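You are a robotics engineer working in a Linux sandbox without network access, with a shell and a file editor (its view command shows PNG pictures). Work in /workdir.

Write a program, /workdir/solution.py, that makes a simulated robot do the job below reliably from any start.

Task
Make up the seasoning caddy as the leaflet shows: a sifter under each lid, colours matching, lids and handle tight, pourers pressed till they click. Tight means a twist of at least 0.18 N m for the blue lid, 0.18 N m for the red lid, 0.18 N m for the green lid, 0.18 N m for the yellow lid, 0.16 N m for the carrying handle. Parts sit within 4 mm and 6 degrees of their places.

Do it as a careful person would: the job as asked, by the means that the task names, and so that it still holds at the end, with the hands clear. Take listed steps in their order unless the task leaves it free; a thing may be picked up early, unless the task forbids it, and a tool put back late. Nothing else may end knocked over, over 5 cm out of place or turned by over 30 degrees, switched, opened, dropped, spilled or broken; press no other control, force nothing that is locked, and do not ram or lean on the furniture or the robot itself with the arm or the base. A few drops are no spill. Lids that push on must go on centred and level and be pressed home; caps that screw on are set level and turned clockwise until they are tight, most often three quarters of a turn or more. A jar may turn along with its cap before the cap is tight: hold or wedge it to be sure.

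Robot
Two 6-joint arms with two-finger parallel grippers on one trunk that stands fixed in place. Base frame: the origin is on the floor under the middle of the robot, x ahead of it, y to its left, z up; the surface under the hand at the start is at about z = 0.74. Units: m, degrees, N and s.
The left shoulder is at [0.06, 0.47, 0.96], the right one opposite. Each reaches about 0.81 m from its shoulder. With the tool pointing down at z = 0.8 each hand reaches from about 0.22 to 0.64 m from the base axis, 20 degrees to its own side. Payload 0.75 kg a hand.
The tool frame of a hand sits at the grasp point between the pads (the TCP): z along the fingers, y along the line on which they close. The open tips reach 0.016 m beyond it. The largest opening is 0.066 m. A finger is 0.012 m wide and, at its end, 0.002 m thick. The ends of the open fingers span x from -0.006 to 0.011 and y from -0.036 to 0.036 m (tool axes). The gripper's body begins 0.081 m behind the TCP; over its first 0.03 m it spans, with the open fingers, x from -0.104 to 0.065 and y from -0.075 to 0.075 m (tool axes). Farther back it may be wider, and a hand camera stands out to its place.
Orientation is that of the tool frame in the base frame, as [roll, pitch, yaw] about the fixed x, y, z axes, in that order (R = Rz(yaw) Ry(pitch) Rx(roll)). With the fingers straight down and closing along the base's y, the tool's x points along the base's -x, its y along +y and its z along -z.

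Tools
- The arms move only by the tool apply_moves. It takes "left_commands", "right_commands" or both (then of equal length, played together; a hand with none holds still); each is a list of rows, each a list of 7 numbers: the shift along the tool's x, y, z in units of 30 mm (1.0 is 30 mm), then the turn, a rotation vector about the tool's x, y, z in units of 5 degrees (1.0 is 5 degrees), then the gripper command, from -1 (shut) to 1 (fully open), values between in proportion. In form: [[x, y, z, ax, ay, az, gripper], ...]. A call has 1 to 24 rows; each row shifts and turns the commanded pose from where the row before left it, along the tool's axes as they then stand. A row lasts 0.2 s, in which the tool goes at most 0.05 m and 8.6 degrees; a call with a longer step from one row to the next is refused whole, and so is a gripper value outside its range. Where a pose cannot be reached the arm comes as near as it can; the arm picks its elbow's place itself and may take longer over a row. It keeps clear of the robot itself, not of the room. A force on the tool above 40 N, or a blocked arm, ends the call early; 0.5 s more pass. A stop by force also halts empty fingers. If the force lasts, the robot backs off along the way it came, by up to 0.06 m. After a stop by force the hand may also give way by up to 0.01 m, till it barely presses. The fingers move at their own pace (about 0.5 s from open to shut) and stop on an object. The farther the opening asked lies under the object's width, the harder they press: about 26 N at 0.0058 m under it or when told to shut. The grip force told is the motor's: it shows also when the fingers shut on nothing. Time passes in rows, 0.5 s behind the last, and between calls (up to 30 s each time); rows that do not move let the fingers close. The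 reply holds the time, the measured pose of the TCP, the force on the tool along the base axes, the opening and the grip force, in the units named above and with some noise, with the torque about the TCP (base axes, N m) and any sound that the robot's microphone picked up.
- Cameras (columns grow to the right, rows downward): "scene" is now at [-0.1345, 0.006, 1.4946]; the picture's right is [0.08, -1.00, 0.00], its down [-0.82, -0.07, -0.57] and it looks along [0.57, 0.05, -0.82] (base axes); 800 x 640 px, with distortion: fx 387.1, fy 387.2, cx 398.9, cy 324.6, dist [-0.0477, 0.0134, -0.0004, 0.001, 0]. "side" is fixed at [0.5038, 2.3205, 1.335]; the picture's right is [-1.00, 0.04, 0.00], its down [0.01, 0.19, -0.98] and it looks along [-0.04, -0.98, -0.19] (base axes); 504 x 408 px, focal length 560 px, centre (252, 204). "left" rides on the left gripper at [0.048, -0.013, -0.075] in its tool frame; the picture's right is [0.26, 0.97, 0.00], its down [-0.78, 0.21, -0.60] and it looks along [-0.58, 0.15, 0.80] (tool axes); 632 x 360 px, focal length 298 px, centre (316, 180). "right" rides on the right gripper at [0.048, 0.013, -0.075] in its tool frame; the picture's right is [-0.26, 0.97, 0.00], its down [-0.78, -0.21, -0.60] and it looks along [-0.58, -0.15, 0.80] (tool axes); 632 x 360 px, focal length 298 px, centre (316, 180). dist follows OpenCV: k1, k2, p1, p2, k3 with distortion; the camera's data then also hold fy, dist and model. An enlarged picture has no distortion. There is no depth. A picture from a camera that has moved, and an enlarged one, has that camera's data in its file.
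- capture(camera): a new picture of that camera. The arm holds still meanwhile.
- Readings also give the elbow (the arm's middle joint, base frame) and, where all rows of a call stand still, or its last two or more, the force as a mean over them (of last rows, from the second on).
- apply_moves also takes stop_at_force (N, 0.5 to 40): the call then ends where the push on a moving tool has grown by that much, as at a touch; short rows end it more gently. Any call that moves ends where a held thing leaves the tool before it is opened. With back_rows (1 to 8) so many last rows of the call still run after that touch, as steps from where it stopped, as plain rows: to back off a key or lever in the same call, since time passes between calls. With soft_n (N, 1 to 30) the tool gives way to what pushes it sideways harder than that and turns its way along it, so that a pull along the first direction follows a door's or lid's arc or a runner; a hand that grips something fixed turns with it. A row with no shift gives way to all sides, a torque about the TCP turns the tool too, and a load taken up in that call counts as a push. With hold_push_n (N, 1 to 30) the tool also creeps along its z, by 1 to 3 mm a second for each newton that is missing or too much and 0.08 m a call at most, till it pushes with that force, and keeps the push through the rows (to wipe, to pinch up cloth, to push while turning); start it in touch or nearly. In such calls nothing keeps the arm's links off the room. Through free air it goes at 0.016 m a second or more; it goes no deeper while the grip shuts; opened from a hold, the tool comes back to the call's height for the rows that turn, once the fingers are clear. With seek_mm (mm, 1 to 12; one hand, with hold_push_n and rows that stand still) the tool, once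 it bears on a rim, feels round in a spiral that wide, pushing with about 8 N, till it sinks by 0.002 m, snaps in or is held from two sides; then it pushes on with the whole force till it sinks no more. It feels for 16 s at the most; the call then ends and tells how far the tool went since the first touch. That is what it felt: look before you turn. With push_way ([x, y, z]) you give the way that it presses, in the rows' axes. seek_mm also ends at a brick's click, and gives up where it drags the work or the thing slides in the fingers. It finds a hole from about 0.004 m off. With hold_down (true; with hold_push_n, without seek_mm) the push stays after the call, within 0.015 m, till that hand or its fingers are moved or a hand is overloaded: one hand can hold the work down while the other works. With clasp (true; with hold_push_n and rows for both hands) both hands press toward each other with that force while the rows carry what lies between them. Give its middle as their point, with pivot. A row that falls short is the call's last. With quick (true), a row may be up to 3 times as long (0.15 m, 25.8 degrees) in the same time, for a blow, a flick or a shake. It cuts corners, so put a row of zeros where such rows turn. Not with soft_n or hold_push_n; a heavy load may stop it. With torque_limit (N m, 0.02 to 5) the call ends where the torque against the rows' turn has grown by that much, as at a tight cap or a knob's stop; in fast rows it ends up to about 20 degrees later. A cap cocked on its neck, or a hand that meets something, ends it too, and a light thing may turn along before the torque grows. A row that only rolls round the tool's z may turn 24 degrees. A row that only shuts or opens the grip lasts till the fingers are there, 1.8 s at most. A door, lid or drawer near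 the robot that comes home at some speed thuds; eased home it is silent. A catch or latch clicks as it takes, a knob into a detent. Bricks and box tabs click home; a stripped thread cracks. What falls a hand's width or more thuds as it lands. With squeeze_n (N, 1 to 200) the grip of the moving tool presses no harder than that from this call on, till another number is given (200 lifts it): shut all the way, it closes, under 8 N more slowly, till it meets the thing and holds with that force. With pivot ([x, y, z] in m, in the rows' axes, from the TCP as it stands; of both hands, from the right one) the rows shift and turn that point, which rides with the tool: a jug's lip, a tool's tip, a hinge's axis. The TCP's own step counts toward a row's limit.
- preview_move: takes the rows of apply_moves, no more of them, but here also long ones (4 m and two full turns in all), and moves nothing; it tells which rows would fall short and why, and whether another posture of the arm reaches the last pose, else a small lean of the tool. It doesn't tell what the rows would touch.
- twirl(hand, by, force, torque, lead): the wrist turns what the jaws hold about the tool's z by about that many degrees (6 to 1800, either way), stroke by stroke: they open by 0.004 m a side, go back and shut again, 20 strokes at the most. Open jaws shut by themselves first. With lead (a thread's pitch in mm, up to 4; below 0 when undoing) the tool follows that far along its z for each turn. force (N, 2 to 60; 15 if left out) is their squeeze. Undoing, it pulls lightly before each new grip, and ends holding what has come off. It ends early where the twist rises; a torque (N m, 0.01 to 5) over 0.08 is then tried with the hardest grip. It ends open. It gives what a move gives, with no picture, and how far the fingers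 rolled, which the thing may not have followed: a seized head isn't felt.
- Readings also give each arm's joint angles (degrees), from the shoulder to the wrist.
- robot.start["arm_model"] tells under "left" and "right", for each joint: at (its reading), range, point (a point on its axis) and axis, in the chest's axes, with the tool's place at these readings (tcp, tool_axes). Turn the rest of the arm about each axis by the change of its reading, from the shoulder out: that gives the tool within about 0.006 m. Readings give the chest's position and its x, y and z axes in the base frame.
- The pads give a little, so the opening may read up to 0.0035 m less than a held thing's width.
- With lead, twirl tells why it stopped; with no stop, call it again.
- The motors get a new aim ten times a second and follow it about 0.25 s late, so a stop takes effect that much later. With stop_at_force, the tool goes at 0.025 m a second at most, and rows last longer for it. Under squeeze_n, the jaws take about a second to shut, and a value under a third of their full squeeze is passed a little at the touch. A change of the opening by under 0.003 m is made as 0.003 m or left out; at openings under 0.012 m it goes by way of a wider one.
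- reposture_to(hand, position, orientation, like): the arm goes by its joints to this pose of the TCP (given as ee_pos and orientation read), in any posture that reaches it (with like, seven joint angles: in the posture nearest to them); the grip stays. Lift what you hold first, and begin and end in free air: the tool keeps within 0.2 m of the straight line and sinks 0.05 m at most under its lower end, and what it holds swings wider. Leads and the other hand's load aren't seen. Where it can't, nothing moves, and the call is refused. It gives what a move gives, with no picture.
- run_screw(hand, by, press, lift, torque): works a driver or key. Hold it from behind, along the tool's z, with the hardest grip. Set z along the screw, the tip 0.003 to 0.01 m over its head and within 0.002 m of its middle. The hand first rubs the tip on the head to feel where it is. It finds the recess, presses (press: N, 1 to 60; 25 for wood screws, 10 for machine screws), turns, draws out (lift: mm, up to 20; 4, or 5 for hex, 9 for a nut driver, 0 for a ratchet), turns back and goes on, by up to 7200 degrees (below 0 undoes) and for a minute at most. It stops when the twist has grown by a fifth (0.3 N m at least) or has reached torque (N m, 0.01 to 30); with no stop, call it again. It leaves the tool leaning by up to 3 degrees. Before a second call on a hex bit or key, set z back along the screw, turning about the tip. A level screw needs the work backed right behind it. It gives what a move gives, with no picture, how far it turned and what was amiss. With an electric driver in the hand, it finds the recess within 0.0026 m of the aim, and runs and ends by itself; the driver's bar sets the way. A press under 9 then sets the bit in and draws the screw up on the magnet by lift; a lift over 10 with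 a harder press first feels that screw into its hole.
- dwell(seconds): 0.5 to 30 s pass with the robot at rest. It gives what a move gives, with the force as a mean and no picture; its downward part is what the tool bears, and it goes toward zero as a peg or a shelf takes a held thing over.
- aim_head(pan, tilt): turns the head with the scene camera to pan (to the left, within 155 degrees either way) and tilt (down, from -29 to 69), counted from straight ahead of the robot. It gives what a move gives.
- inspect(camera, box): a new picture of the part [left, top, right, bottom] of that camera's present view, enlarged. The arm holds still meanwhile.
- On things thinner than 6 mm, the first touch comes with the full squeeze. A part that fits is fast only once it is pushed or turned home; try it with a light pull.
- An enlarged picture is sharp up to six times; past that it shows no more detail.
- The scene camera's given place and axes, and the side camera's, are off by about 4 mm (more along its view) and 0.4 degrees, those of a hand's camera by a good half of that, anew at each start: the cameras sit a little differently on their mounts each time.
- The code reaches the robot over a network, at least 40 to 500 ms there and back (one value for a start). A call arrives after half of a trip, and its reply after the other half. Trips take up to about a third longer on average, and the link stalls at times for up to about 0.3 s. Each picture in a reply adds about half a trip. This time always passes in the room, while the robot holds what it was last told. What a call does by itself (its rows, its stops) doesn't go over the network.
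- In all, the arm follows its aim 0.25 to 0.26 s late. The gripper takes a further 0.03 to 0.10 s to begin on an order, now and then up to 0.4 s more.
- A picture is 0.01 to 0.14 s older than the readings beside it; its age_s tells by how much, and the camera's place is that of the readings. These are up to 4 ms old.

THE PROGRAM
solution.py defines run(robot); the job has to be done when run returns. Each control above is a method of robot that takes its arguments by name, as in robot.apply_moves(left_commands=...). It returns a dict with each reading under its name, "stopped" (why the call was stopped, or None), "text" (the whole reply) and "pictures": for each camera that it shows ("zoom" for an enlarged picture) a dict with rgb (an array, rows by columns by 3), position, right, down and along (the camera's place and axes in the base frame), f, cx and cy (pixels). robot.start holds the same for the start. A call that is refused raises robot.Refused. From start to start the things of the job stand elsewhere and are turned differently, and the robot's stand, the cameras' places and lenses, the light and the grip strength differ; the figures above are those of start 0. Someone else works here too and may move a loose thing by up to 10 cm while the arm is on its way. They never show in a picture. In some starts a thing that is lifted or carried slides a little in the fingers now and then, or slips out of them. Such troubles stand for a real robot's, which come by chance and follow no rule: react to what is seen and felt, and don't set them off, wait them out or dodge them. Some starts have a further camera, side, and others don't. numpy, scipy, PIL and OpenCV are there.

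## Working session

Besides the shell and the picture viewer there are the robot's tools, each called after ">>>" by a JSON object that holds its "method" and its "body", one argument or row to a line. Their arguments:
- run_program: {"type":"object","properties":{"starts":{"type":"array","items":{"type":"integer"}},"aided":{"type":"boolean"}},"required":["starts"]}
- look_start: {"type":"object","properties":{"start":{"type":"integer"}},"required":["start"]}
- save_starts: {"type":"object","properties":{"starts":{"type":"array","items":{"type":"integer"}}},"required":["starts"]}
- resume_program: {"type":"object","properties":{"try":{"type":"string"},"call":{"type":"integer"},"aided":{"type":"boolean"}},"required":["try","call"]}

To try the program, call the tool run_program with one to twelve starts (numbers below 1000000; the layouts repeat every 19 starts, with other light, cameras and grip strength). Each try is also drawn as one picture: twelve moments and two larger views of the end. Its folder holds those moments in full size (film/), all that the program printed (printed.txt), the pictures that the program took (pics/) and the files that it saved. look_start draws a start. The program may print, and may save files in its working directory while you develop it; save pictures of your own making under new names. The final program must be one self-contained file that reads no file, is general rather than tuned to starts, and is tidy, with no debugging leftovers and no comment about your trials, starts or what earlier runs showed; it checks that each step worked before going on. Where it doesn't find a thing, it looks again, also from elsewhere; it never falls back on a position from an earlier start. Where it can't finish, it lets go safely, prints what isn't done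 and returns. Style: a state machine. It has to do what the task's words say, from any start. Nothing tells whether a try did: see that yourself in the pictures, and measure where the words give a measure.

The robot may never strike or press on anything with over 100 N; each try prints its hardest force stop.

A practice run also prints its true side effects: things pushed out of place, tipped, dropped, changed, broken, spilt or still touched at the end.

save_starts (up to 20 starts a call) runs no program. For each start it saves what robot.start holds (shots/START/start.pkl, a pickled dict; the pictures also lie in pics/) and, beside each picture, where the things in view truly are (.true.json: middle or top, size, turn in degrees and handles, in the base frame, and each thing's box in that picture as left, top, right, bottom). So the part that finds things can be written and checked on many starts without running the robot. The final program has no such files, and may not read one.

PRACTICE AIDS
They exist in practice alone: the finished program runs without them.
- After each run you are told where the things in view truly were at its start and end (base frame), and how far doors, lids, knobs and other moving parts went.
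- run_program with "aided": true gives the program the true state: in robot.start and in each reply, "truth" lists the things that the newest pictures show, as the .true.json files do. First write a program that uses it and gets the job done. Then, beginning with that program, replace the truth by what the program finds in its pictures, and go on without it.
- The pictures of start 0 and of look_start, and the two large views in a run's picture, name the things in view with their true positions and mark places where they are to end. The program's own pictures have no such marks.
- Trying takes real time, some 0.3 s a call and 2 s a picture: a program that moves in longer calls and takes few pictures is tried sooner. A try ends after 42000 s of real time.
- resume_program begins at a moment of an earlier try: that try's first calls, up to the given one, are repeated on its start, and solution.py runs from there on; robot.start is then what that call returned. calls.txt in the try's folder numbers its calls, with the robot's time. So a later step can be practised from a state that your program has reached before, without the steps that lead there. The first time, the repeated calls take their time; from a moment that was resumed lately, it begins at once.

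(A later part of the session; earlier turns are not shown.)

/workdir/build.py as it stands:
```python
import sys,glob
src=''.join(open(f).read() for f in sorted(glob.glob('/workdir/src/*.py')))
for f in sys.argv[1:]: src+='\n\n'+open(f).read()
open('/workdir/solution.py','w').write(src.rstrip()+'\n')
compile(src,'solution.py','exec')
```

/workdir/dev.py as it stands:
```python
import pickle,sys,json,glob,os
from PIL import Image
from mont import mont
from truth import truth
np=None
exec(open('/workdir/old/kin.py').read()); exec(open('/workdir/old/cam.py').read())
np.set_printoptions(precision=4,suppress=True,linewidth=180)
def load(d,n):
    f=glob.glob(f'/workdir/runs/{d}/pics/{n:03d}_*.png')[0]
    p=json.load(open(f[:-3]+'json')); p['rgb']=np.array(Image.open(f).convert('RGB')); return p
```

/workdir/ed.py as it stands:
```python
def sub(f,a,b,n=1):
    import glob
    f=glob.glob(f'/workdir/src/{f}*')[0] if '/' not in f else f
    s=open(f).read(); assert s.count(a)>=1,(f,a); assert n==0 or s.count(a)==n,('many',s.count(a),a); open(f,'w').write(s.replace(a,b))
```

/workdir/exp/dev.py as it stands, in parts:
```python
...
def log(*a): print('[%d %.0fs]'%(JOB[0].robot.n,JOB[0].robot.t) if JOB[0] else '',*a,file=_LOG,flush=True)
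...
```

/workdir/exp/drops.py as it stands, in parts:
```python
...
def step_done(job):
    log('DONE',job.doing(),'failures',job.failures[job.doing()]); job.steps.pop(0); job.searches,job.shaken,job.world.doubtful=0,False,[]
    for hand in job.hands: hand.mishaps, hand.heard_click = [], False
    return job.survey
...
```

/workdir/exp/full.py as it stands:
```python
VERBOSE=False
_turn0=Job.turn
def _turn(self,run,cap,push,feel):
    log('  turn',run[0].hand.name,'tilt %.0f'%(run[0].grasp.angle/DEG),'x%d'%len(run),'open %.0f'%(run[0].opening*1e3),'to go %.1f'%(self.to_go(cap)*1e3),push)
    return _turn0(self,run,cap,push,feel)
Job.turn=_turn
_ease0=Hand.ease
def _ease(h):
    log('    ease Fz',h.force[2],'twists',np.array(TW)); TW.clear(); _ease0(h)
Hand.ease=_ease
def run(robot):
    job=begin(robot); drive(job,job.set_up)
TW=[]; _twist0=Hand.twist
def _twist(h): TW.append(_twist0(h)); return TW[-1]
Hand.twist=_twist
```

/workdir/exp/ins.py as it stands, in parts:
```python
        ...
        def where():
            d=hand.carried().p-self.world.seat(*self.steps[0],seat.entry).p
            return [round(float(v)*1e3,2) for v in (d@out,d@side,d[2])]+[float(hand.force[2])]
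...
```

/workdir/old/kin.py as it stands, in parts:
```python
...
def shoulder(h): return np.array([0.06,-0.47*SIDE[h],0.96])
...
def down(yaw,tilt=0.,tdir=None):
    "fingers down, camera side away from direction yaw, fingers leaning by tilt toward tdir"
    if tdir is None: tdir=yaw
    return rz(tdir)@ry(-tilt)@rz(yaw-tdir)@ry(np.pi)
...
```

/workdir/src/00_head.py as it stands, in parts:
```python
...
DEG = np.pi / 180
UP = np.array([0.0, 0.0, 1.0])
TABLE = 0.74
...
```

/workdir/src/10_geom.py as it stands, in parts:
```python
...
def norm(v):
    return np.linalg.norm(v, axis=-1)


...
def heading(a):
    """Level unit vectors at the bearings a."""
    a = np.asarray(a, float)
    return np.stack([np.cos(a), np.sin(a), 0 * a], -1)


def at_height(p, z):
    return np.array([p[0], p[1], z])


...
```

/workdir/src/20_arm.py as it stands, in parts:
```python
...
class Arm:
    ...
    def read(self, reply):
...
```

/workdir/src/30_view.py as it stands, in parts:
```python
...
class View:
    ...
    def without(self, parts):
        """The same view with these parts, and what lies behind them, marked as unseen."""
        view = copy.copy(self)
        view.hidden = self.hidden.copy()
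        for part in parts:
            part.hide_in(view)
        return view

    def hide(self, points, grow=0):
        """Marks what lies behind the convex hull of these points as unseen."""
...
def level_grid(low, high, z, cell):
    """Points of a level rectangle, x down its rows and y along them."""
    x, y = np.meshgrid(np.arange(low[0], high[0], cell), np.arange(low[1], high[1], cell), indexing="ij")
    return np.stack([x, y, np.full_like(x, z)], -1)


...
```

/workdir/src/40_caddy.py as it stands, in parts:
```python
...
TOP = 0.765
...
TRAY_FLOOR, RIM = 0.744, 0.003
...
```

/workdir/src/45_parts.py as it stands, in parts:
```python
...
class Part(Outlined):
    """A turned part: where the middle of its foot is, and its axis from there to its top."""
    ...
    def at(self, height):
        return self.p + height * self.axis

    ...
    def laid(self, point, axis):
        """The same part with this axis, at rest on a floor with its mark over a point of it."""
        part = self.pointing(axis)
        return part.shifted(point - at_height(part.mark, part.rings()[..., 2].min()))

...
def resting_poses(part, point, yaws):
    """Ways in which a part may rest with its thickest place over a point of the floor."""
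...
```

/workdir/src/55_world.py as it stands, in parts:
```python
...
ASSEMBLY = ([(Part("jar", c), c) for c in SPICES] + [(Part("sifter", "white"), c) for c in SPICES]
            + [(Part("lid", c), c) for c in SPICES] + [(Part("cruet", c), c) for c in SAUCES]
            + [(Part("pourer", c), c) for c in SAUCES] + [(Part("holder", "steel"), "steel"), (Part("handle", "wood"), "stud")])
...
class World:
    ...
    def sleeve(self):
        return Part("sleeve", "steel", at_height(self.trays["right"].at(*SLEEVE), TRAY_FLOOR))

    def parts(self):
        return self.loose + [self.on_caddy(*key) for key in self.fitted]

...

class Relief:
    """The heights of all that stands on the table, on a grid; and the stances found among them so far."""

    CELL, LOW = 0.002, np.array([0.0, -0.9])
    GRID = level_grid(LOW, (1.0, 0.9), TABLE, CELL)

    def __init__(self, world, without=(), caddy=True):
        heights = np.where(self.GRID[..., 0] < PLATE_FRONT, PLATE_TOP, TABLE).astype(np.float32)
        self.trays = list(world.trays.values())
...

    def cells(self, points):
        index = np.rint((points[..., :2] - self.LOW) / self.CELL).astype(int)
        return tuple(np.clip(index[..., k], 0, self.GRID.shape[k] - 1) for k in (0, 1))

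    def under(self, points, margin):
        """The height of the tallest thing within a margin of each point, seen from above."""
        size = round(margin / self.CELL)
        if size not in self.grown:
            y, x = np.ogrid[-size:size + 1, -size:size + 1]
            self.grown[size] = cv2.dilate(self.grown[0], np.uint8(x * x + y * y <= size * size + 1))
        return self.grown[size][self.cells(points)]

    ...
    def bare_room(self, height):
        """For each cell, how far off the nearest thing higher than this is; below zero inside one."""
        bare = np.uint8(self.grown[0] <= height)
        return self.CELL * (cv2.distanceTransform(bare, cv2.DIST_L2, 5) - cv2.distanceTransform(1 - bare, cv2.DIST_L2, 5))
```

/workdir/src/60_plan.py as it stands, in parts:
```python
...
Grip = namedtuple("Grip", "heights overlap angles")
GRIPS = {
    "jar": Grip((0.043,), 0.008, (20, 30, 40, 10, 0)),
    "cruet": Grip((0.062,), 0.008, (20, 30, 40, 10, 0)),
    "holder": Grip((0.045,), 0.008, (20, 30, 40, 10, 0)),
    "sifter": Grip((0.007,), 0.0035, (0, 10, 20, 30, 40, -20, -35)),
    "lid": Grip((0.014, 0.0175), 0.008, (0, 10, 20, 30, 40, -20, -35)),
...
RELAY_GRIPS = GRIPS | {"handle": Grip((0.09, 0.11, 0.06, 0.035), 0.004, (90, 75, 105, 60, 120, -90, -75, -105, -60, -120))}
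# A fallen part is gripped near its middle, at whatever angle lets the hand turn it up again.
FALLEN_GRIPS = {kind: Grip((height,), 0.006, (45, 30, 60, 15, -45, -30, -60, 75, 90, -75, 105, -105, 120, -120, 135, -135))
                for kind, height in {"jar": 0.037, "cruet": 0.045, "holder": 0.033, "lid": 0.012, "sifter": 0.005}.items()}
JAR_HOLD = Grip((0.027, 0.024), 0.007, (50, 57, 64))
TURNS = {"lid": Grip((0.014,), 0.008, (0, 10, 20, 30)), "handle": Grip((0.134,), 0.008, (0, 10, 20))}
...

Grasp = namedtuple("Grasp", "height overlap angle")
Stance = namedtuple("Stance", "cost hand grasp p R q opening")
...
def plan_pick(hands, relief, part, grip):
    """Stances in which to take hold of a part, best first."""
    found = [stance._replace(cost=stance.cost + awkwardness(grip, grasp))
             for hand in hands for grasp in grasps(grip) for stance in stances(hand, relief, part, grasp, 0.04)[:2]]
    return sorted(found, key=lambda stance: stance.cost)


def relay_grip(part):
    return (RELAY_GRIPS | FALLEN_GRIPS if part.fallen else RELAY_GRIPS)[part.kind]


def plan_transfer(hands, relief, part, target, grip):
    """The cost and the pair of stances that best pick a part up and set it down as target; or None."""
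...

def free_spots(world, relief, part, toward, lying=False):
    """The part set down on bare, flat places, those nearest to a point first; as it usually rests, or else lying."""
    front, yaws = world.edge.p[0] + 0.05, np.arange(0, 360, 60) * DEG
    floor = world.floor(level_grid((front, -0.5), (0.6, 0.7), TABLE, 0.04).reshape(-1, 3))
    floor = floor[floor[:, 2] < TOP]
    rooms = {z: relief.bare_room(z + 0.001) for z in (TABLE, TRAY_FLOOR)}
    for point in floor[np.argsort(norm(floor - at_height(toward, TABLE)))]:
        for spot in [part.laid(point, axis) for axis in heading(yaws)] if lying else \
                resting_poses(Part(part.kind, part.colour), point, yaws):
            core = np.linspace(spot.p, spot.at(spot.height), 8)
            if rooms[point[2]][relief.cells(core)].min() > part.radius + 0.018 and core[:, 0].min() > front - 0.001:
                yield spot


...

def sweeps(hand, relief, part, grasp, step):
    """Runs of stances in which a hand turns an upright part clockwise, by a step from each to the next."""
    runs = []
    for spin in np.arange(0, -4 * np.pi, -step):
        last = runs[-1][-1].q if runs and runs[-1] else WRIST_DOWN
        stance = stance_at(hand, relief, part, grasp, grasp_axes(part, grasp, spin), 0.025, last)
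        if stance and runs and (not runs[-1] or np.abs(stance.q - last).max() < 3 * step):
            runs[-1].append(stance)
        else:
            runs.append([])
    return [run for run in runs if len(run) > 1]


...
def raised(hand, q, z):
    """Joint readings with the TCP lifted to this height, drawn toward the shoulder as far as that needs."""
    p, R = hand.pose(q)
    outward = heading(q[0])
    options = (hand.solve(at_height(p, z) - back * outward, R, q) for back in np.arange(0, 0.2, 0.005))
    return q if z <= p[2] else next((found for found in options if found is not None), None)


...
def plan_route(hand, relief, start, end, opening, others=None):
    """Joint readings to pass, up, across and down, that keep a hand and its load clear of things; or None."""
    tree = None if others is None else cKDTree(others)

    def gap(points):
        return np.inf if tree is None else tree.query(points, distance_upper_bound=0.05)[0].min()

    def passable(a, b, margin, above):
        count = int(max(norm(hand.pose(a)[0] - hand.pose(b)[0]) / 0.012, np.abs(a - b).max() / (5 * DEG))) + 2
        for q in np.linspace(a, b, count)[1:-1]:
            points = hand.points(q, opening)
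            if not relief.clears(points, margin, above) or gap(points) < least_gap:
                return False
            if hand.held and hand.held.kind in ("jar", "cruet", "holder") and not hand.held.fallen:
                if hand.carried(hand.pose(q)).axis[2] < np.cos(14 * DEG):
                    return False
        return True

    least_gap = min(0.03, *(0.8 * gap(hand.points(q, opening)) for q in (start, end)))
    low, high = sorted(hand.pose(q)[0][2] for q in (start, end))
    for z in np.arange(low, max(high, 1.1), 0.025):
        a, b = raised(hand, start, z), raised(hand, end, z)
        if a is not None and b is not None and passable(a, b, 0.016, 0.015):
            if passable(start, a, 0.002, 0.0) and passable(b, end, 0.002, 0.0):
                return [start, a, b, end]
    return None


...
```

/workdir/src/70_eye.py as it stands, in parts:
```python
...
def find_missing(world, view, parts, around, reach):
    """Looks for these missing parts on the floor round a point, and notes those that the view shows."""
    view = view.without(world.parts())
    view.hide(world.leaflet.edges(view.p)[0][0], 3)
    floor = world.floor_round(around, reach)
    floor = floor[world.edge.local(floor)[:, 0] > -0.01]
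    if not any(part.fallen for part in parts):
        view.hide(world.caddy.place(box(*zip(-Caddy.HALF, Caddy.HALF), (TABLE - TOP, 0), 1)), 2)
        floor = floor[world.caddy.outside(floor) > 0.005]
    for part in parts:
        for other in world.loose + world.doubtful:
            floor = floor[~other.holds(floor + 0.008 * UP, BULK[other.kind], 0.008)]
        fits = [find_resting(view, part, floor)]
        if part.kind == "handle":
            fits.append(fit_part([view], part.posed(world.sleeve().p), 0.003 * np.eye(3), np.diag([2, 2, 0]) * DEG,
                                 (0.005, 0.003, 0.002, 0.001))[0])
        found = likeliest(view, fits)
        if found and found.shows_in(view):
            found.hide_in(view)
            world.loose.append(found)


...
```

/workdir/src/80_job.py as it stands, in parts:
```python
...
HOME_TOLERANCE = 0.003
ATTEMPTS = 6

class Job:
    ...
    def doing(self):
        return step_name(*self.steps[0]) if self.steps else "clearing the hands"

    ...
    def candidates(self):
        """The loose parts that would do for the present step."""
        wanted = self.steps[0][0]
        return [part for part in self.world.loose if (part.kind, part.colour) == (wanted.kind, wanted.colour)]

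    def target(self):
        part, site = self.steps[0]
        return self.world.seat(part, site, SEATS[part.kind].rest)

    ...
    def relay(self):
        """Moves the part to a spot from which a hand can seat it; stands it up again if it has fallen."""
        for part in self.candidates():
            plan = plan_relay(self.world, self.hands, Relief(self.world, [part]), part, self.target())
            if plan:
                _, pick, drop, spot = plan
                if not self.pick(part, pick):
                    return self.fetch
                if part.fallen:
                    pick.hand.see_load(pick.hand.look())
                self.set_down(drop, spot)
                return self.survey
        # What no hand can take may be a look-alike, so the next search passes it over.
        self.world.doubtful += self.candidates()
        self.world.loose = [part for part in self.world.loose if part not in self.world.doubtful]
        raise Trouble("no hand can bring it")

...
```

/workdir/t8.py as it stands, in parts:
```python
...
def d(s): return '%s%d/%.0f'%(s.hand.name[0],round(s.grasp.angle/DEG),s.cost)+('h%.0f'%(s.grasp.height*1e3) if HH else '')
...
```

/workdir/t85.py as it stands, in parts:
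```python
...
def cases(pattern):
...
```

```bash
cd /workdir && PYTHONPATH=. python3 - <<'E'
from ed import sub
import re
s=open('src/60_plan.py').read()
a=s.index('# A fallen part is gripped near its middle'); b=s.index('JAR_HOLD =')
s=s[:a]+'''# A fallen part is gripped near its middle if there is room, at whatever angle lets the hand turn it up again.
ANY_ANGLE = (45, 30, 60, 15, -45, -30, -60, 75, 90, -75, 105, -105, 120, -120, 135, -135, 150, -150, 180)
FALLEN_GRIPS = {
    "jar": Grip((0.037, 0.022, 0.01), 0.006, ANY_ANGLE),
    "cruet": Grip((0.045, 0.064, 0.025), 0.006, ANY_ANGLE),
    "holder": Grip((0.033, 0.048, 0.015), 0.006, ANY_ANGLE),
    "lid": Grip((0.012,), 0.006, ANY_ANGLE),
    "sifter": Grip((0.007, 0.003), 0.002, ANY_ANGLE),
}
'''+s[b:]
a=s.index('def free_spots'); b=s.index('def sweeps')
s=s[:a]+'''def free_spots(world, relief, part, toward, axes=()):
    """The part set down on bare, flat places, those nearest to a point first; with these axes, or as it usually rests."""
    front = world.edge.p[0] + 0.05
    floor = world.floor(level_grid((front, -0.5), (0.6, 0.7), TABLE, 0.04).reshape(-1, 3))
    floor = floor[floor[:, 2] < TOP]
    rooms = {z: relief.bare_room(z + 0.001) for z in (TABLE, TRAY_FLOOR)}
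    for point in floor[np.argsort(norm(floor - at_height(toward, TABLE)))]:
        for spot in [part.laid(point, axis) for axis in axes] or resting_poses(Part(part.kind, part.colour), point, YAWS):
            core = np.linspace(spot.p, spot.at(spot.height), 8)
            if rooms[point[2]][relief.cells(core)].min() > part.radius + 0.018 and core[:, 0].min() > front - 0.001:
                yield spot


def plan_relay(world, hands, relief, part, target):
    """The cost and the stances of a transfer to a spot from which a hand can seat the part, and that spot; or None.

    A fallen part that cannot be stood up at once is first laid so that it can.
    If it is upside down, it may first have to be moved to where there is room for that.
    """
    grip = relay_grip(part)
    givers = [hand for hand in hands if plan_pick([hand], relief, part, grip)]
    stages = [((), None), (heading(YAWS), UP), ([-UP], heading(0))]
    for axes, then in stages[:1 + part.fallen + (part.axis[2] < -0.7)]:
        options = []
        for giver in givers:
            toward = np.array([0.38, (giver.shoulder[1] + target.p[1]) / 2])
            for spot in itertools.islice(free_spots(world, relief, part, toward, axes), 30):
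                first = plan_transfer([giver], relief, part, spot, grip)
                if then is None:
                    second = first and plan_transfer(hands, relief, spot, target, GRIPS[part.kind])
                else:
                    second = first and plan_transfer([giver], relief, spot, spot.laid(world.floor(spot.mark), then), grip)
                if second:
                    options.append((first[0] + second[0] + 3 * norm(spot.p - part.p), *first[1:], spot))
        if options:
            return min(options, key=lambda option: option[0])
    return None


'''+s[b:]
s=s.replace('''Grasp = namedtuple(''','''# The bearings in which a part may be laid down.
YAWS = np.arange(0, 360, 60) * DEG

Grasp = namedtuple(''')
open('src/60_plan.py','w').write(s)
sub('60','''    def passable(a, b, margin, above):''','''    def passable(a, b, margin, above, tilt):''')
sub('60','''.axis[2] < np.cos(14 * DEG):''','''.axis[2] < np.cos(tilt):''')
sub('60','''    for z in np.arange(low, max(high, 1.1), 0.025):
        a, b = raised(hand, start, z), raised(hand, end, z)
        if a is not None and b is not None and passable(a, b, 0.016, 0.015):
            if passable(start, a, 0.002, 0.0) and passable(b, end, 0.002, 0.0):
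                return [start, a, b, end]
''','''    # Where there is no other way, the hand may brush something as it rises, and an open vessel may tilt further.
    for (dip, tilt), z in itertools.product(((0, 14 * DEG), (0.05, 40 * DEG)), np.arange(low, max(high, 1.1), 0.025)):
        a, b = raised(hand, start, z), raised(hand, end, z)
        if a is not None and b is not None and passable(a, b, 0.016, 0.015, tilt):
            if passable(start, a, 0.002, -dip, tilt) and passable(b, end, 0.002, 0.0, tilt):
                return [start, a, b, end]
''')
sub('55','''    def cells(self, points):''','''    def pare(self, point, depth):
        """Pares the things round a point by this depth, so that fingers may be planned to nudge them aside."""
        pared = cv2.erode(self.grown[0], disc(round(depth / self.CELL)))
        self.grown = {0: np.where(norm((self.GRID - point)[..., :2]) < 0.07, pared, self.grown[0])}
        self.stances = {}

    def cells(self, points):''')
sub('55','''            y, x = np.ogrid[-size:size + 1, -size:size + 1]
            self.grown[size] = cv2.dilate(self.grown[0], np.uint8(x * x + y * y <= size * size + 1))
''','''            self.grown[size] = cv2.dilate(self.grown[0], disc(size))
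''')
sub('55','''class Relief:''','''def disc(size):
    y, x = np.ogrid[-size:size + 1, -size:size + 1]
    return np.uint8(x * x + y * y <= size * size + 1)


class Relief:''')
sub('80','''        for part in self.candidates():
            plan = plan_relay(self.world, self.hands, Relief(self.world, [part]), part, self.target())
''','''        for nudge, part in itertools.product((0, 0.006, 0.012), self.candidates()):
            relief = Relief(self.world, [part])
            relief.pare(part.middle, nudge)
            plan = plan_relay(self.world, self.hands, relief, part, self.target())
''')
sub('55','''x * x + y * y <= size * size + 1)''','''x * x + y * y <= size * size + 1)''')
sub('70','''    view = view.without(world.parts())
    view.hide(world.leaflet''','''    view = view.without([*world.parts(), world.sleeve()])
    view.hide(world.leaflet''')
sub('80','ATTEMPTS = 6','ATTEMPTS = 8')
E
cat > t87.py <<'E'
from t85 import *
from t8 import d
for k,(n,w,hands,p,t) in enumerate(cases(sys.argv[1])):
    if k%2!=int(sys.argv[2]): continue
    s='%8s %-13s %3.0f'%(n,p,np.arccos(p.axis[2])/DEG); t0=time.time(); w.loose.remove(p); part=p
    for stage in range(4):
        for nudge in (0,.006,.012):
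            r=Relief(w); r.pare(part.middle,nudge); plan=plan_relay(w,hands,r,part,t)
            if plan: break
        if not plan: s+=' NONE'; break
        c,a,b,spot=plan; s+=' | n%.0f %s h%.0f>%.0f tilt%.0f'%(nudge*1e3,d(a),a.grasp.height*1e3,b.cost,np.arccos(spot.axis[2])/DEG); part=spot
        if not spot.fallen: break
    print(s,'%.0fs'%(time.time()-t0),flush=True)
E
(timeout 560 python3 t87.py 057 0 > tmp/o0.txt 2>&1 & timeout 560 python3 t87.py 057 1 > tmp/o1.txt 2>&1; wait); cat tmp/o0.txt tmp/o1.txt
```

```text
   12:95 blue jar       90 | n0 l75/4 h22>0 tilt90 | n0 l45/0 h37>0 tilt0 16s
  14:500 sifter        179 | n0 r135/6 h7>0 tilt90 | n0 r45/0 h7>0 tilt0 13s
  18:585 sifter        178 | n0 r-135/6 h7>1 tilt90 | n0 r45/1 h7>0 tilt0 15s
  18:639 sifter        149 | n0 l-105/5 h7>0 tilt90 | n0 l45/0 h7>0 tilt0 12s
 18:1524 orange pourer  92 | n6 l90/6 h16>0 tilt90 2s
   4:607 sifter        167 | n0 r-135/9 h7>0 tilt90 | n0 r45/0 h7>0 tilt0 12s
  4:1768 holder         84 NONE 1s
   7:651 sifter        179 | n0 r-135/6 h7>0 tilt90 | n0 r45/0 h7>0 tilt0 18s
  7:1402 black pourer   59 | n6 r30/7 h16>0 tilt0 3s
  7:1663 holder         83 | n12 r90/5 h33>0 tilt90 | n0 r45/0 h33>0 tilt0 15s
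   9:701 sifter        179 | n0 r135/6 h7>0 tilt90 | n0 r45/0 h7>0 tilt0 13s
 12:1008 orange cruet   90 | n0 l-120/7 h25>0 tilt90 | n0 l45/0 h45>0 tilt0 13s
  18:543 sifter          0 | n0 r0/0 h7>0 tilt0 4s
  18:601 sifter        124 | n0 r-105/5 h7>1 tilt90 | n0 r45/0 h7>0 tilt0 15s
 18:1014 red lid       179 | n0 r150/13 h12>3 tilt90 | n0 r45/1 h12>0 tilt0 9s
   4:587 sifter        151 | n0 l-120/7 h7>0 tilt90 | n0 l45/0 h7>0 tilt0 12s
   4:650 sifter         40 | n0 r45/1 h7>0 tilt0 6s
  4:1849 handle         88 NONE 1s
   7:667 sifter        125 | n0 r75/4 h7>0 tilt90 | n0 r45/0 h7>0 tilt0 27s
  7:1497 black pourer    0 | n6 r20/3 h16>0 tilt0 2s
  7:1727 holder         89 | n12 l75/9 h48>0 tilt0 6s
   9:717 sifter        179 | n0 r-135/7 h3>0 tilt90 | n0 r45/0 h7>0 tilt0 15s
```

```bash
cd /workdir && python3 - <<'E'
s=open('exp/drops.py').read()
s=s.replace("    log('DONE',job.doing()","    log('DONE' if any(job.steps[0] is a for a in ASSEMBLY) else 'RECHECKED',job.doing()")
open('exp/drops.py','w').write(s)
E
python3 build.py exp/dev.py exp/full.py exp/drops.py && timeout 500 python3 t8.py "range(0,19,6)" 2>&1 | tail -8 | cut -c1-330; ls -l --time-style=full-iso runs/057_start*/dev.log | awk '{print $7,$9}'
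```

```text
0 jb:l20/0>0 jr:l20/0>0 jg:l20/0>0 jy:l20/0>0 cb:l20/0>0 co:l20/0>0 hs:l20/0>0 11s
6 jb:l20/0>0 jr:l20/0>0 jg:l20/0>0 jy:l20/0>0 cb:l20/0>0 co:l20/0>0 hs:l20/0>0 11s
12 jb:l20/0>0 jr:l20/0>0 jg:l20/0>0 jy:l20/0>0 cb:l20/0>0 co:l20/0>0 hs:l20/0>0 hs:RELAY r105/3 5 12s
18 jb:l20/0>0 jr:l20/0>0 jg:l20/0>0 jy:l20/0>0 cb:l20/0>0 co:l20/0>0 hs:l20/0>0 13s
01:47:45.851429137 runs/057_start12/dev.log
01:31:12.448235851 runs/057_start14/dev.log
01:58:05.102290750 runs/057_start18/dev.log
02:30:51.824700278 runs/057_start4/dev.log
02:21:31.458350068 runs/057_start7/dev.log
01:50:19.022271092 runs/057_start9/dev.log
```

```bash
cd /workdir && cp -r src old/src_058 && python3 build.py exp/dev.py exp/full.py && df -h . | tail -1 && free -m | head -2
```

```text
/dev/vda        252G   20G   62G  25% /
               total        used        free      shared  buff/cache   available
Mem:            3984         403        3455          13         392        3581
```

>>> {"method": "run_program", "body": {
  "starts": [59,60,62,64,67,68,69]
}}

```text
start 59: the program ran to its end; ended at 2239 s after 1236 calls; force stops 0; side effects: none; picture: runs/058_start59/film.png
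truly, at the start (base frame, m): bamboo caddy middle [0.433, 0.011, 0.761], turned -126.0 degrees; salt jar middle [0.493, 0.253, 0.779], turned 91.0 degrees; sifter middle [0.4, -0.226, 0.749], turned -88.0 degrees; chilli jar middle [0.388, 0.427, 0.779], turned 3.0 degrees; sifter middle [0.423, -0.285, 0.749], turned 62.0 degrees; pepper jar middle [0.379, 0.357, 0.779], turned -59.0 degrees; sifter middle [0.416, -0.348, 0.749], turned -107.0 degrees; cumin jar middle [0.493, 0.371, 0.779], turned -79.0 degrees; sifter middle [0.406, -0.424, 0.749], turned -88.0 degrees; soy cruet middle [0.576, 0.325, 0.796], turned -91.0 degrees; vinegar cruet middle [0.577, 0.41, 0.796], turned -91.0 degrees; toothpick holder middle [0.597, 0.269, 0.774], turned 163.0 degrees; blue lid middle [0.49, -0.237, 0.755], turned -88.0 degrees; red lid middle [0.6, -0.304, 0.755], turned 50.0 degrees; green lid middle [0.495, -0.407, 0.755], turned -88.0 degrees; yellow lid middle [0.522, -0.338, 0.755], turned 15.0 degrees
truly, at the end (base frame, m): bamboo caddy middle [0.393, 0.085, 0.761], turned -11.0 degrees; salt jar middle [0.28, 0.069, 0.787], turned -173.0 degrees; chilli jar middle [0.35, 0.056, 0.787], turned -165.0 degrees; pepper jar middle [0.422, 0.039, 0.787], turned -38.0 degrees; cumin jar middle [0.493, 0.027, 0.787], turned -130.0 degrees; soy cruet middle [0.296, 0.142, 0.804], turned -150.0 degrees; vinegar cruet middle [0.506, 0.1, 0.804], turned -119.0 degrees; toothpick holder middle [0.449, 0.114, 0.782], turned 143.0 degrees; blue lid middle [0.28, 0.069, 0.818], turned 40.0 degrees; red lid middle [0.35, 0.056, 0.818], turned -149.0 degrees; green lid middle [0.422, 0.039, 0.818], turned 18.0 degrees; yellow lid middle [0.493, 0.027, 0.818], turned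 66.0 degrees; black pourer middle [0.296, 0.142, 0.867], turned -168.0 degrees; orange pourer middle [0.506, 0.1, 0.867], turned 82.0 degrees; carrying handle middle [0.387, 0.117, 0.841], turned 128.0 degrees
blue jar: done
red jar: done
green jar: done
yellow jar: done
sifter on the blue jar: done
sifter on the red jar: done
sifter on the green jar: done
sifter on the yellow jar: done
blue lid: no free way for the right hand
blue lid: done
red lid: done
green lid: done
yellow lid: done
black cruet: done
orange cruet: done
black pourer: done
orange pourer: done
holder: done
handle: the right hand was stopped: stopped in row 4 (right hand): the held thing left the tool; the commanded pose is now the measured one
handle: the right hand was stopped: stopped in row 1 (right hand): the held thing left the tool; the commanded pose is now the measured one
handle: done
The caddy is made up.

start 60: the program ran to its end; ended at 2220 s after 1084 calls; force stops 0; side effects: none; picture: runs/058_start60/film.png
truly, at the start (base frame, m): bamboo caddy middle [0.44, 0.164, 0.761], turned 173.0 degrees; salt jar middle [0.325, 0.402, 0.775], turned 58.0 degrees; sifter middle [0.436, -0.046, 0.749], turned 28.0 degrees; chilli jar middle [0.411, 0.59, 0.779], turned 147.0 degrees; sifter middle [0.398, -0.117, 0.749], turned -90.0 degrees; pepper jar middle [0.393, 0.479, 0.779], turned -57.0 degrees; sifter middle [0.325, -0.148, 0.745], turned -94.0 degrees; cumin jar middle [0.488, 0.575, 0.779], turned -90.0 degrees; sifter middle [0.418, -0.204, 0.749], turned 171.0 degrees; soy cruet middle [0.666, 0.596, 0.792], turned 162.0 degrees; vinegar cruet middle [0.578, 0.575, 0.796], turned -90.0 degrees; toothpick holder middle [0.602, 0.38, 0.774],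 turned -118.0 degrees; blue lid middle [0.518, -0.069, 0.755], turned -36.0 degrees; red lid middle [0.598, -0.181, 0.755], turned -126.0 degrees; green lid middle [0.488, -0.235, 0.755], turned -90.0 degrees; yellow lid middle [0.488, -0.15, 0.755], turned -90.0 degrees
truly, at the end (base frame, m): bamboo caddy middle [0.393, 0.101, 0.761], turned -5.0 degrees; salt jar middle [0.283, 0.073, 0.787], turned 104.0 degrees; sifter middle [0.355, 0.067, 0.821], turned 84.0 degrees; chilli jar middle [0.355, 0.067, 0.787], turned 130.0 degrees; sifter middle [0.283, 0.073, 0.821], turned 74.0 degrees; pepper jar middle [0.426, 0.059, 0.787], turned -92.0 degrees; sifter middle [0.499, 0.054, 0.821], turned -57.0 degrees; cumin jar middle [0.499, 0.054, 0.787], turned 11.0 degrees; sifter middle [0.426, 0.06, 0.821], turned 26.0 degrees; soy cruet middle [0.29, 0.147, 0.804], turned 73.0 degrees; vinegar cruet middle [0.505, 0.13, 0.804], turned -140.0 degrees; toothpick holder middle [0.446, 0.136, 0.782], turned -148.0 degrees; blue lid middle [0.283, 0.073, 0.818], turned 99.0 degrees; red lid middle [0.355, 0.067, 0.818], turned -22.0 degrees; green lid middle [0.426, 0.059, 0.818], turned -48.0 degrees; yellow lid middle [0.499, 0.054, 0.818], turned 71.0 degrees
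blue jar: done
red jar: done
green jar: done
yellow jar: done
sifter on the blue jar: done
sifter on the red jar: done
sifter on the green jar: done
sifter on the yellow jar: done
blue lid: done
red lid: done
green lid: done
yellow lid: done
black cruet: done
orange cruet: done
black pourer: done
orange pourer: done
holder: done
handle: done
The caddy is made up.

start 62: the program ran to its end; ended at 2150 s after 1145 calls; force stops 0; side effects: none; picture: runs/058_start62/film.png
truly, at the start (base frame, m): bamboo caddy middle [0.468, 0.01, 0.761], turned -83.0 degrees; salt jar middle [0.405, 0.255, 0.779], turned 111.0 degrees; sifter middle [0.335, -0.212, 0.749], turned -88.0 degrees; chilli jar middle [0.39, 0.347, 0.779], turned -64.0 degrees; sifter middle [0.499, -0.295, 0.749], turned 127.0 degrees; pepper jar middle [0.271, 0.346, 0.775], turned -176.0 degrees; sifter middle [0.314, -0.34, 0.749], turned -178.0 degrees; cumin jar middle [0.333, 0.441, 0.779], turned -159.0 degrees; sifter middle [0.356, -0.411, 0.749], turned 169.0 degrees; soy cruet middle [0.521, 0.404, 0.796], turned 108.0 degrees; vinegar cruet middle [0.616, 0.459, 0.792], turned 40.0 degrees; toothpick holder middle [0.539, 0.284, 0.774], turned -110.0 degrees; blue lid middle [0.399, -0.237, 0.755], turned -29.0 degrees; red lid middle [0.517, -0.39, 0.755], turned -88.0 degrees; green lid middle [0.423, -0.398, 0.755], turned 129.0 degrees; yellow lid middle [0.429, -0.308, 0.755], turned -88.0 degrees
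truly, at the end (base frame, m): bamboo caddy middle [0.383, 0.076, 0.761], turned -12.0 degrees; salt jar middle [0.27, 0.062, 0.787], turned 155.0 degrees; chilli jar middle [0.342, 0.047, 0.787], turned -3.0 degrees; pepper jar middle [0.411, 0.03, 0.787], turned -63.0 degrees; cumin jar middle [0.482, 0.018, 0.787], turned -48.0 degrees; soy cruet middle [0.286, 0.134, 0.804], turned 59.0 degrees; vinegar cruet middle [0.496, 0.091, 0.804], turned 0.0 degrees; toothpick holder middle [0.439, 0.105, 0.782], turned -129.0 degrees; blue lid middle [0.27, 0.062, 0.818], turned 56.0 degrees; red lid middle [0.342, 0.047, 0.818], turned 40.0 degrees; green lid middle [0.411, 0.03, 0.818], turned 174.0 degrees; yellow lid middle [0.482, 0.018, 0.818], turned 152.0 degrees; black pourer middle [0.286, 0.134, 0.867], turned 19.0 degrees; orange pourer middle [0.496, 0.091, 0.867], turned -171.0 degrees; carrying handle middle [0.377, 0.108, 0.841], turned 28.0 degrees
blue jar: done
red jar: done
green jar: done
yellow jar: done
sifter on the blue jar: done
sifter on the red jar: done
sifter on the green jar: done
sifter on the yellow jar: done
blue lid: done
red lid: done
green lid: done
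yellow lid: the right hand cannot reach its seat
sifter on the yellow jar: done
yellow lid: done
black cruet: done
orange cruet: done
black pourer: done
orange pourer: done
holder: done
handle: done
The caddy is made up.

start 64: the program ran to its end; ended at 2028 s after 1143 calls; force stops 0; side effects: none; picture: runs/058_start64/film.png
truly, at the start (base frame, m): bamboo caddy middle [0.496, 0.026, 0.761], turned 75.0 degrees; salt jar middle [0.535, 0.276, 0.779], turned -168.0 degrees; sifter middle [0.343, -0.161, 0.745], turned -121.0 degrees; chilli jar middle [0.448, 0.425, 0.779], turned -90.0 degrees; sifter middle [0.422, -0.295, 0.749], turned 136.0 degrees; pepper jar middle [0.457, 0.335, 0.779], turned 171.0 degrees; sifter middle [0.645, -0.308, 0.749], turned -98.0 degrees; cumin jar middle [0.538, 0.425, 0.779], turned -90.0 degrees; sifter middle [0.481, -0.249, 0.749], turned -89.0 degrees; soy cruet middle [0.628, 0.34, 0.796], turned -90.0 degrees; vinegar cruet middle [0.608, 0.418, 0.796], turned -142.0 degrees; toothpick holder middle [0.604, 0.274, 0.774], turned -71.0 degrees; blue lid middle [0.538, -0.215, 0.755], turned -90.0 degrees; red lid middle [0.623, -0.385, 0.755], turned -90.0 degrees; green lid middle [0.525, -0.401, 0.755], turned 106.0 degrees; yellow lid middle [0.56, -0.284, 0.755], turned 12.0 degrees
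truly, at the end (base frame, m): bamboo caddy middle [0.428, 0.079, 0.761], turned -5.0 degrees; salt jar middle [0.319, 0.052, 0.787], turned -101.0 degrees; chilli jar middle [0.39, 0.043, 0.787], turned 32.0 degrees; pepper jar middle [0.462, 0.037, 0.787], turned -62.0 degrees; cumin jar middle [0.534, 0.031, 0.787], turned -20.0 degrees; soy cruet middle [0.323, 0.125, 0.804], turned -140.0 degrees; vinegar cruet middle [0.538, 0.107, 0.804], turned -172.0 degrees; toothpick holder middle [0.482, 0.114, 0.782], turned -91.0 degrees; blue lid middle [0.319, 0.052, 0.818], turned 24.0 degrees; red lid middle [0.39, 0.043, 0.818], turned 43.0 degrees; green lid middle [0.462, 0.037, 0.818], turned -139.0 degrees; yellow lid middle [0.534, 0.031, 0.818], turned 163.0 degrees; black pourer middle [0.323, 0.125, 0.867], turned 61.0 degrees; orange pourer middle [0.538, 0.107, 0.867], turned 124.0 degrees; carrying handle middle [0.419, 0.11, 0.841], turned -78.0 degrees
blue jar: the right hand's views of the caddy do not agree
blue jar: done
red jar: done
green jar: done
yellow jar: done
sifter on the blue jar: done
sifter on the red jar: done
sifter on the green jar: done
sifter on the yellow jar: done
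blue lid: done
red lid: done
green lid: done
yellow lid: done
black cruet: done
orange cruet: done
black pourer: done
orange pourer: done
holder: done
handle: done
The caddy is made up.

start 67: the program ran to its end; ended at 1940 s after 1079 calls; force stops 0; side effects: none; picture: runs/058_start67/film.png
truly, at the start (base frame, m): bamboo caddy middle [0.447, 0.119, 0.761], turned -13.0 degrees; salt jar middle [0.486, 0.381, 0.779], turned 3.0 degrees; sifter middle [0.495, -0.193, 0.749], turned -44.0 degrees; chilli jar middle [0.404, 0.533, 0.779], turned -4.0 degrees; sifter middle [0.383, -0.105, 0.749], turned 92.0 degrees; pepper jar middle [0.324, 0.528, 0.775], turned -143.0 degrees; sifter middle [0.571, -0.186, 0.749], turned -118.0 degrees; cumin jar middle [0.488, 0.525, 0.779], turned -90.0 degrees; sifter middle [0.422, -0.303, 0.749], turned -174.0 degrees; soy cruet middle [0.578, 0.44, 0.796], turned -90.0 degrees; vinegar cruet middle [0.578, 0.525, 0.796], turned -90.0 degrees; toothpick holder middle [0.571, 0.377, 0.774], turned -2.0 degrees; blue lid middle [0.488, -0.115, 0.755], turned -90.0 degrees; red lid middle [0.6, -0.293, 0.755], turned 164.0 degrees; green lid middle [0.488, -0.285, 0.755], turned -90.0 degrees; yellow lid middle [0.413, -0.233, 0.755], turned -26.0 degrees
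truly, at the end (base frame, m): bamboo caddy middle [0.391, 0.088, 0.761], turned -7.0 degrees; salt jar middle [0.28, 0.065, 0.787], turned 28.0 degrees; chilli jar middle [0.352, 0.056, 0.787], turned 3.0 degrees; pepper jar middle [0.421, 0.045, 0.787], turned -154.0 degrees; cumin jar middle [0.494, 0.036, 0.787], turned -19.0 degrees; soy cruet middle [0.288, 0.139, 0.804], turned -130.0 degrees; vinegar cruet middle [0.504, 0.112, 0.804], turned -140.0 degrees; toothpick holder middle [0.446, 0.121, 0.782], turned -31.0 degrees; blue lid middle [0.28, 0.065, 0.818], turned 26.0 degrees; red lid middle [0.352, 0.056, 0.818], turned -90.0 degrees; green lid middle [0.421, 0.045, 0.818], turned 0.0 degrees; yellow lid middle [0.494, 0.036, 0.818], turned 93.0 degrees; black pourer middle [0.288, 0.139, 0.867], turned -35.0 degrees; orange pourer middle [0.504, 0.112, 0.867], turned 120.0 degrees; carrying handle middle [0.383, 0.12, 0.841], turned -148.0 degrees
blue jar: done
red jar: done
green jar: done
yellow jar: done
sifter on the blue jar: done
sifter on the red jar: done
sifter on the green jar: done
sifter on the yellow jar: done
blue lid: done
red lid: done
green lid: done
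yellow lid: the right camera does not see it where it was
sifter on the yellow jar: done
yellow lid: done
black cruet: done
orange cruet: done
black pourer: done
orange pourer: done
holder: done
handle: done
The caddy is made up.

start 68: the program ran to its end; ended at 2106 s after 1068 calls; force stops 0; side effects: none; picture: runs/058_start68/film.png
truly, at the start (base frame, m): bamboo caddy middle [0.43, 0.138, 0.761], turned 77.0 degrees; salt jar middle [0.48, 0.371, 0.779], turned -88.0 degrees; sifter middle [0.401, -0.122, 0.749], turned -88.0 degrees; chilli jar middle [0.385, 0.539, 0.779], turned -88.0 degrees; sifter middle [0.376, -0.187, 0.749], turned 136.0 degrees; pepper jar middle [0.368, 0.435, 0.779], turned 58.0 degrees; sifter middle [0.405, -0.254, 0.749], turned -88.0 degrees; cumin jar middle [0.475, 0.541, 0.779], turned -88.0 degrees; sifter middle [0.406, -0.32, 0.749], turned -88.0 degrees; soy cruet middle [0.543, 0.465, 0.796], turned 123.0 degrees; vinegar cruet middle [0.565, 0.544, 0.796], turned -88.0 degrees; toothpick holder middle [0.588, 0.393, 0.774], turned 122.0 degrees; blue lid middle [0.47, -0.183, 0.755], turned -131.0 degrees; red lid middle [0.592, -0.295, 0.755], turned 83.0 degrees; green lid middle [0.466, -0.268, 0.755], turned 10.0 degrees; yellow lid middle [0.55, -0.209, 0.755], turned 61.0 degrees
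truly, at the end (base frame, m): bamboo caddy middle [0.389, 0.096, 0.761], turned -6.0 degrees; salt jar middle [0.277, 0.068, 0.787], turned -63.0 degrees; chilli jar middle [0.35, 0.063, 0.787], turned -88.0 degrees; pepper jar middle [0.421, 0.053, 0.787], turned 55.0 degrees; cumin jar middle [0.493, 0.047, 0.787], turned -138.0 degrees; soy cruet middle [0.285, 0.145, 0.804], turned 53.0 degrees; vinegar cruet middle [0.501, 0.122, 0.804], turned -138.0 degrees; toothpick holder middle [0.444, 0.129, 0.782], turned 84.0 degrees; blue lid middle [0.277, 0.068, 0.818], turned -35.0 degrees; red lid middle [0.35, 0.063, 0.818], turned -157.0 degrees; green lid middle [0.421, 0.053, 0.818], turned 121.0 degrees; yellow lid middle [0.493, 0.047, 0.818], turned 124.0 degrees; black pourer middle [0.285, 0.145, 0.867], turned 169.0 degrees; orange pourer middle [0.501, 0.122, 0.867], turned 159.0 degrees; carrying handle middle [0.38, 0.127, 0.841], turned 76.0 degrees; parts tray middle [0.477, 0.456, 0.745], turned -88.0 degrees
blue jar: done
red jar: done
green jar: done
yellow jar: done
sifter on the blue jar: done
sifter on the red jar: done
sifter on the green jar: done
sifter on the yellow jar: done
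blue lid: done
red lid: done
green lid: done
yellow lid: done
black cruet: done
orange cruet: done
black pourer: done
orange pourer: done
holder: done
handle: done
The caddy is made up.

start 69: the program ran to its end; ended at 2137 s after 1169 calls; force stops 0; side effects: none; picture: runs/058_start69/film.png
truly, at the start (base frame, m): bamboo caddy middle [0.503, 0.072, 0.761], turned -36.0 degrees; salt jar middle [0.528, 0.29, 0.779], turned -92.0 degrees; sifter middle [0.444, -0.221, 0.749], turned 41.0 degrees; chilli jar middle [0.431, 0.476, 0.779], turned 83.0 degrees; sifter middle [0.635, -0.272, 0.749], turned 149.0 degrees; pepper jar middle [0.44, 0.404, 0.779], turned 0.0 degrees; sifter middle [0.448, -0.283, 0.749], turned -90.0 degrees; cumin jar middle [0.512, 0.464, 0.779], turned -55.0 degrees; sifter middle [0.378, -0.178, 0.745], turned -49.0 degrees; soy cruet middle [0.616, 0.339, 0.796], turned -144.0 degrees; vinegar cruet middle [0.607, 0.451, 0.796], turned -24.0 degrees; toothpick holder middle [0.595, 0.274, 0.774], turned -166.0 degrees; blue lid middle [0.544, -0.222, 0.755], turned 149.0 degrees; red lid middle [0.626, -0.35, 0.755], turned -61.0 degrees; green lid middle [0.425, -0.351, 0.755], turned 70.0 degrees; yellow lid middle [0.513, -0.307, 0.755], turned 129.0 degrees
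truly, at the end (base frame, m): bamboo caddy middle [0.433, 0.076, 0.761], turned -6.0 degrees; salt jar middle [0.322, 0.047, 0.787], turned -36.0 degrees; chilli jar middle [0.394, 0.04, 0.787], turned -97.0 degrees; pepper jar middle [0.466, 0.034, 0.787], turned 109.0 degrees; cumin jar middle [0.538, 0.026, 0.787], turned 77.0 degrees; soy cruet middle [0.329, 0.124, 0.804], turned 171.0 degrees; vinegar cruet middle [0.544, 0.102, 0.804], turned -64.0 degrees; toothpick holder middle [0.486, 0.109, 0.782], turned 174.0 degrees; blue lid middle [0.322, 0.047, 0.818], turned -16.0 degrees; red lid middle [0.394, 0.04, 0.818], turned 153.0 degrees; green lid middle [0.466, 0.034, 0.818], turned -62.0 degrees; yellow lid middle [0.538, 0.026, 0.818], turned 5.0 degrees; black pourer middle [0.329, 0.124, 0.867], turned -150.0 degrees; orange pourer middle [0.544, 0.102, 0.867], turned 102.0 degrees; carrying handle middle [0.424, 0.107, 0.841], turned 57.0 degrees
blue jar: done
red jar: done
green jar: done
yellow jar: done
sifter on the blue jar: done
sifter on the red jar: done
sifter on the green jar: done
sifter on the yellow jar: done
blue lid: done
red lid: done
green lid: done
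yellow lid: done
black cruet: done
orange cruet: done
black pourer: done
orange pourer: done
holder: done
handle: done
The caddy is made up.
```

View /workdir/runs/058_start60/film.png

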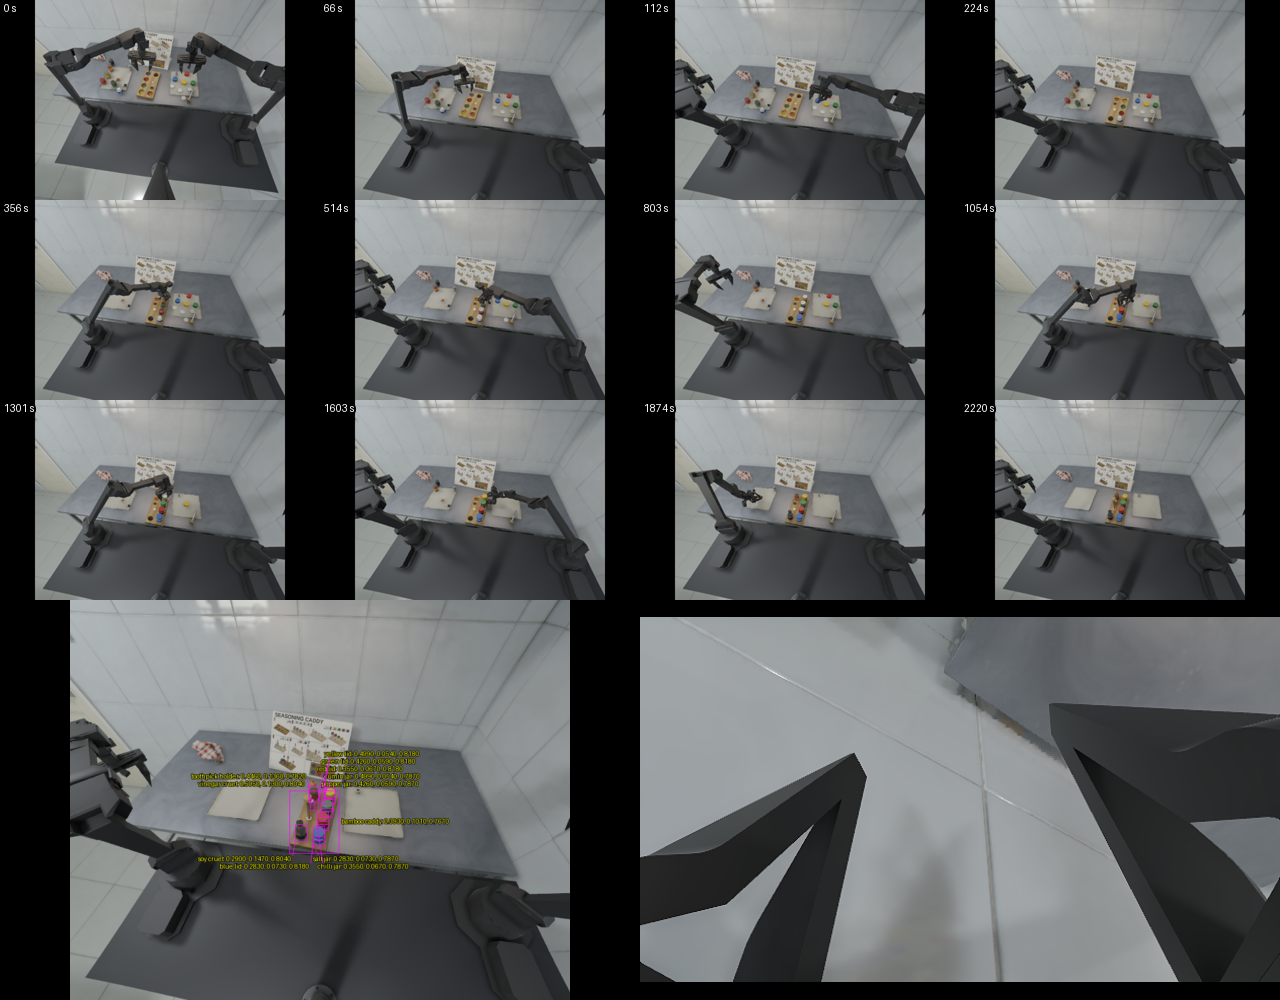

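```bash
cd /workdir; for s in 59 62 64 67; do echo == $s; grep -h -B4 -A1 TROUBLE runs/058_start$s/dev.log | grep -v "^--" | cut -c1-175; done; ls runs/058_start60/film | tail -4
```

```text
== 59
[355 667s]   seated blue lid r20 [-1.15 -1.33 -5.16] [0.17 0.38] plain 0.80 
[355 667s]   turn right tilt 20 x5 open 63 to go 1.2 4.0
[363 677s]     ease Fz 3.1 twists [0.08 0.61]
[369 685s]     ease Fz 2.5 twists [0.64]
[372 689s] TROUBLE tighten blue lid no free way for the right hand
[372 689s] checkpoint recover blue lid 219MB
[1046 1939s] checkpoint fetch handle 219MB
[1049 1947s]   refind handle [-0.37  1.3   2.15] turn 0 plain 0.71 
[1056 1954s] checkpoint place handle 219MB
[1057 1956s] TEXT ['stopped in row 4 (right hand): the held thing left the tool; the commanded pose is now the measured one']
[1057 1956s] TROUBLE place handle the right hand was stopped: stopped in row 4 (right hand): the held thing left the tool; the commanded pose is now the measured one
[1057 1956s] checkpoint recover handle 219MB
[1068 1969s] checkpoint fetch handle 219MB
[1071 1978s]   refind handle [1.14 0.74 0.7 ] turn 0 plain 0.69 
[1078 1990s] checkpoint place handle 219MB
[1079 1991s] TEXT ['stopped in row 1 (right hand): the held thing left the tool; the commanded pose is now the measured one']
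[1079 1991s] TROUBLE place handle the right hand was stopped: stopped in row 1 (right hand): the held thing left the tool; the commanded pose is now the measured one
[1079 1991s] checkpoint recover handle 219MB
== 62
[663 1317s]   refind yellow lid [ 0.51 -0.74 -0.2 ] turn 0 plain 0.78 
[669 1324s] checkpoint place yellow lid 213MB
[671 1329s]   load yellow lid shift [-0.48 -0.04  2.65] axis [ 4.49  0.14 -1.45] clar 0.73 w 45.4 ang 20  False
[671 1329s]       stack moved [-0.1 -0.6]
[671 1329s] TROUBLE place yellow lid the right hand cannot reach its seat
[671 1329s] checkpoint recover yellow lid 213MB
== 64
[13 14s]   caddy scene True [ 0.05 -0.   -0.  ] [494.78  28.84  74.81]
[52 112s] TROUBLE set_up blue jar the right hand's views of the caddy do not agree
[52 112s] checkpoint recover blue jar 218MB
== 67
[602 1145s]   seated green lid r57 [ 1.92 -0.53 -6.16] [-0.23 -0.69] plain 0.76 
[607 1154s]   caddy scene True [-0.29 -1.98  0.72] [391.94  87.91 352.57]
[607 1154s] checkpoint fetch yellow lid 220MB
[610 1165s]   refind yellow lid NONE
[610 1165s] TROUBLE fetch yellow lid the right camera does not see it where it was
[610 1165s] checkpoint recover yellow lid 220MB
08_1301s.png
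09_1603s.png
10_1874s.png
11_2220s.png
```

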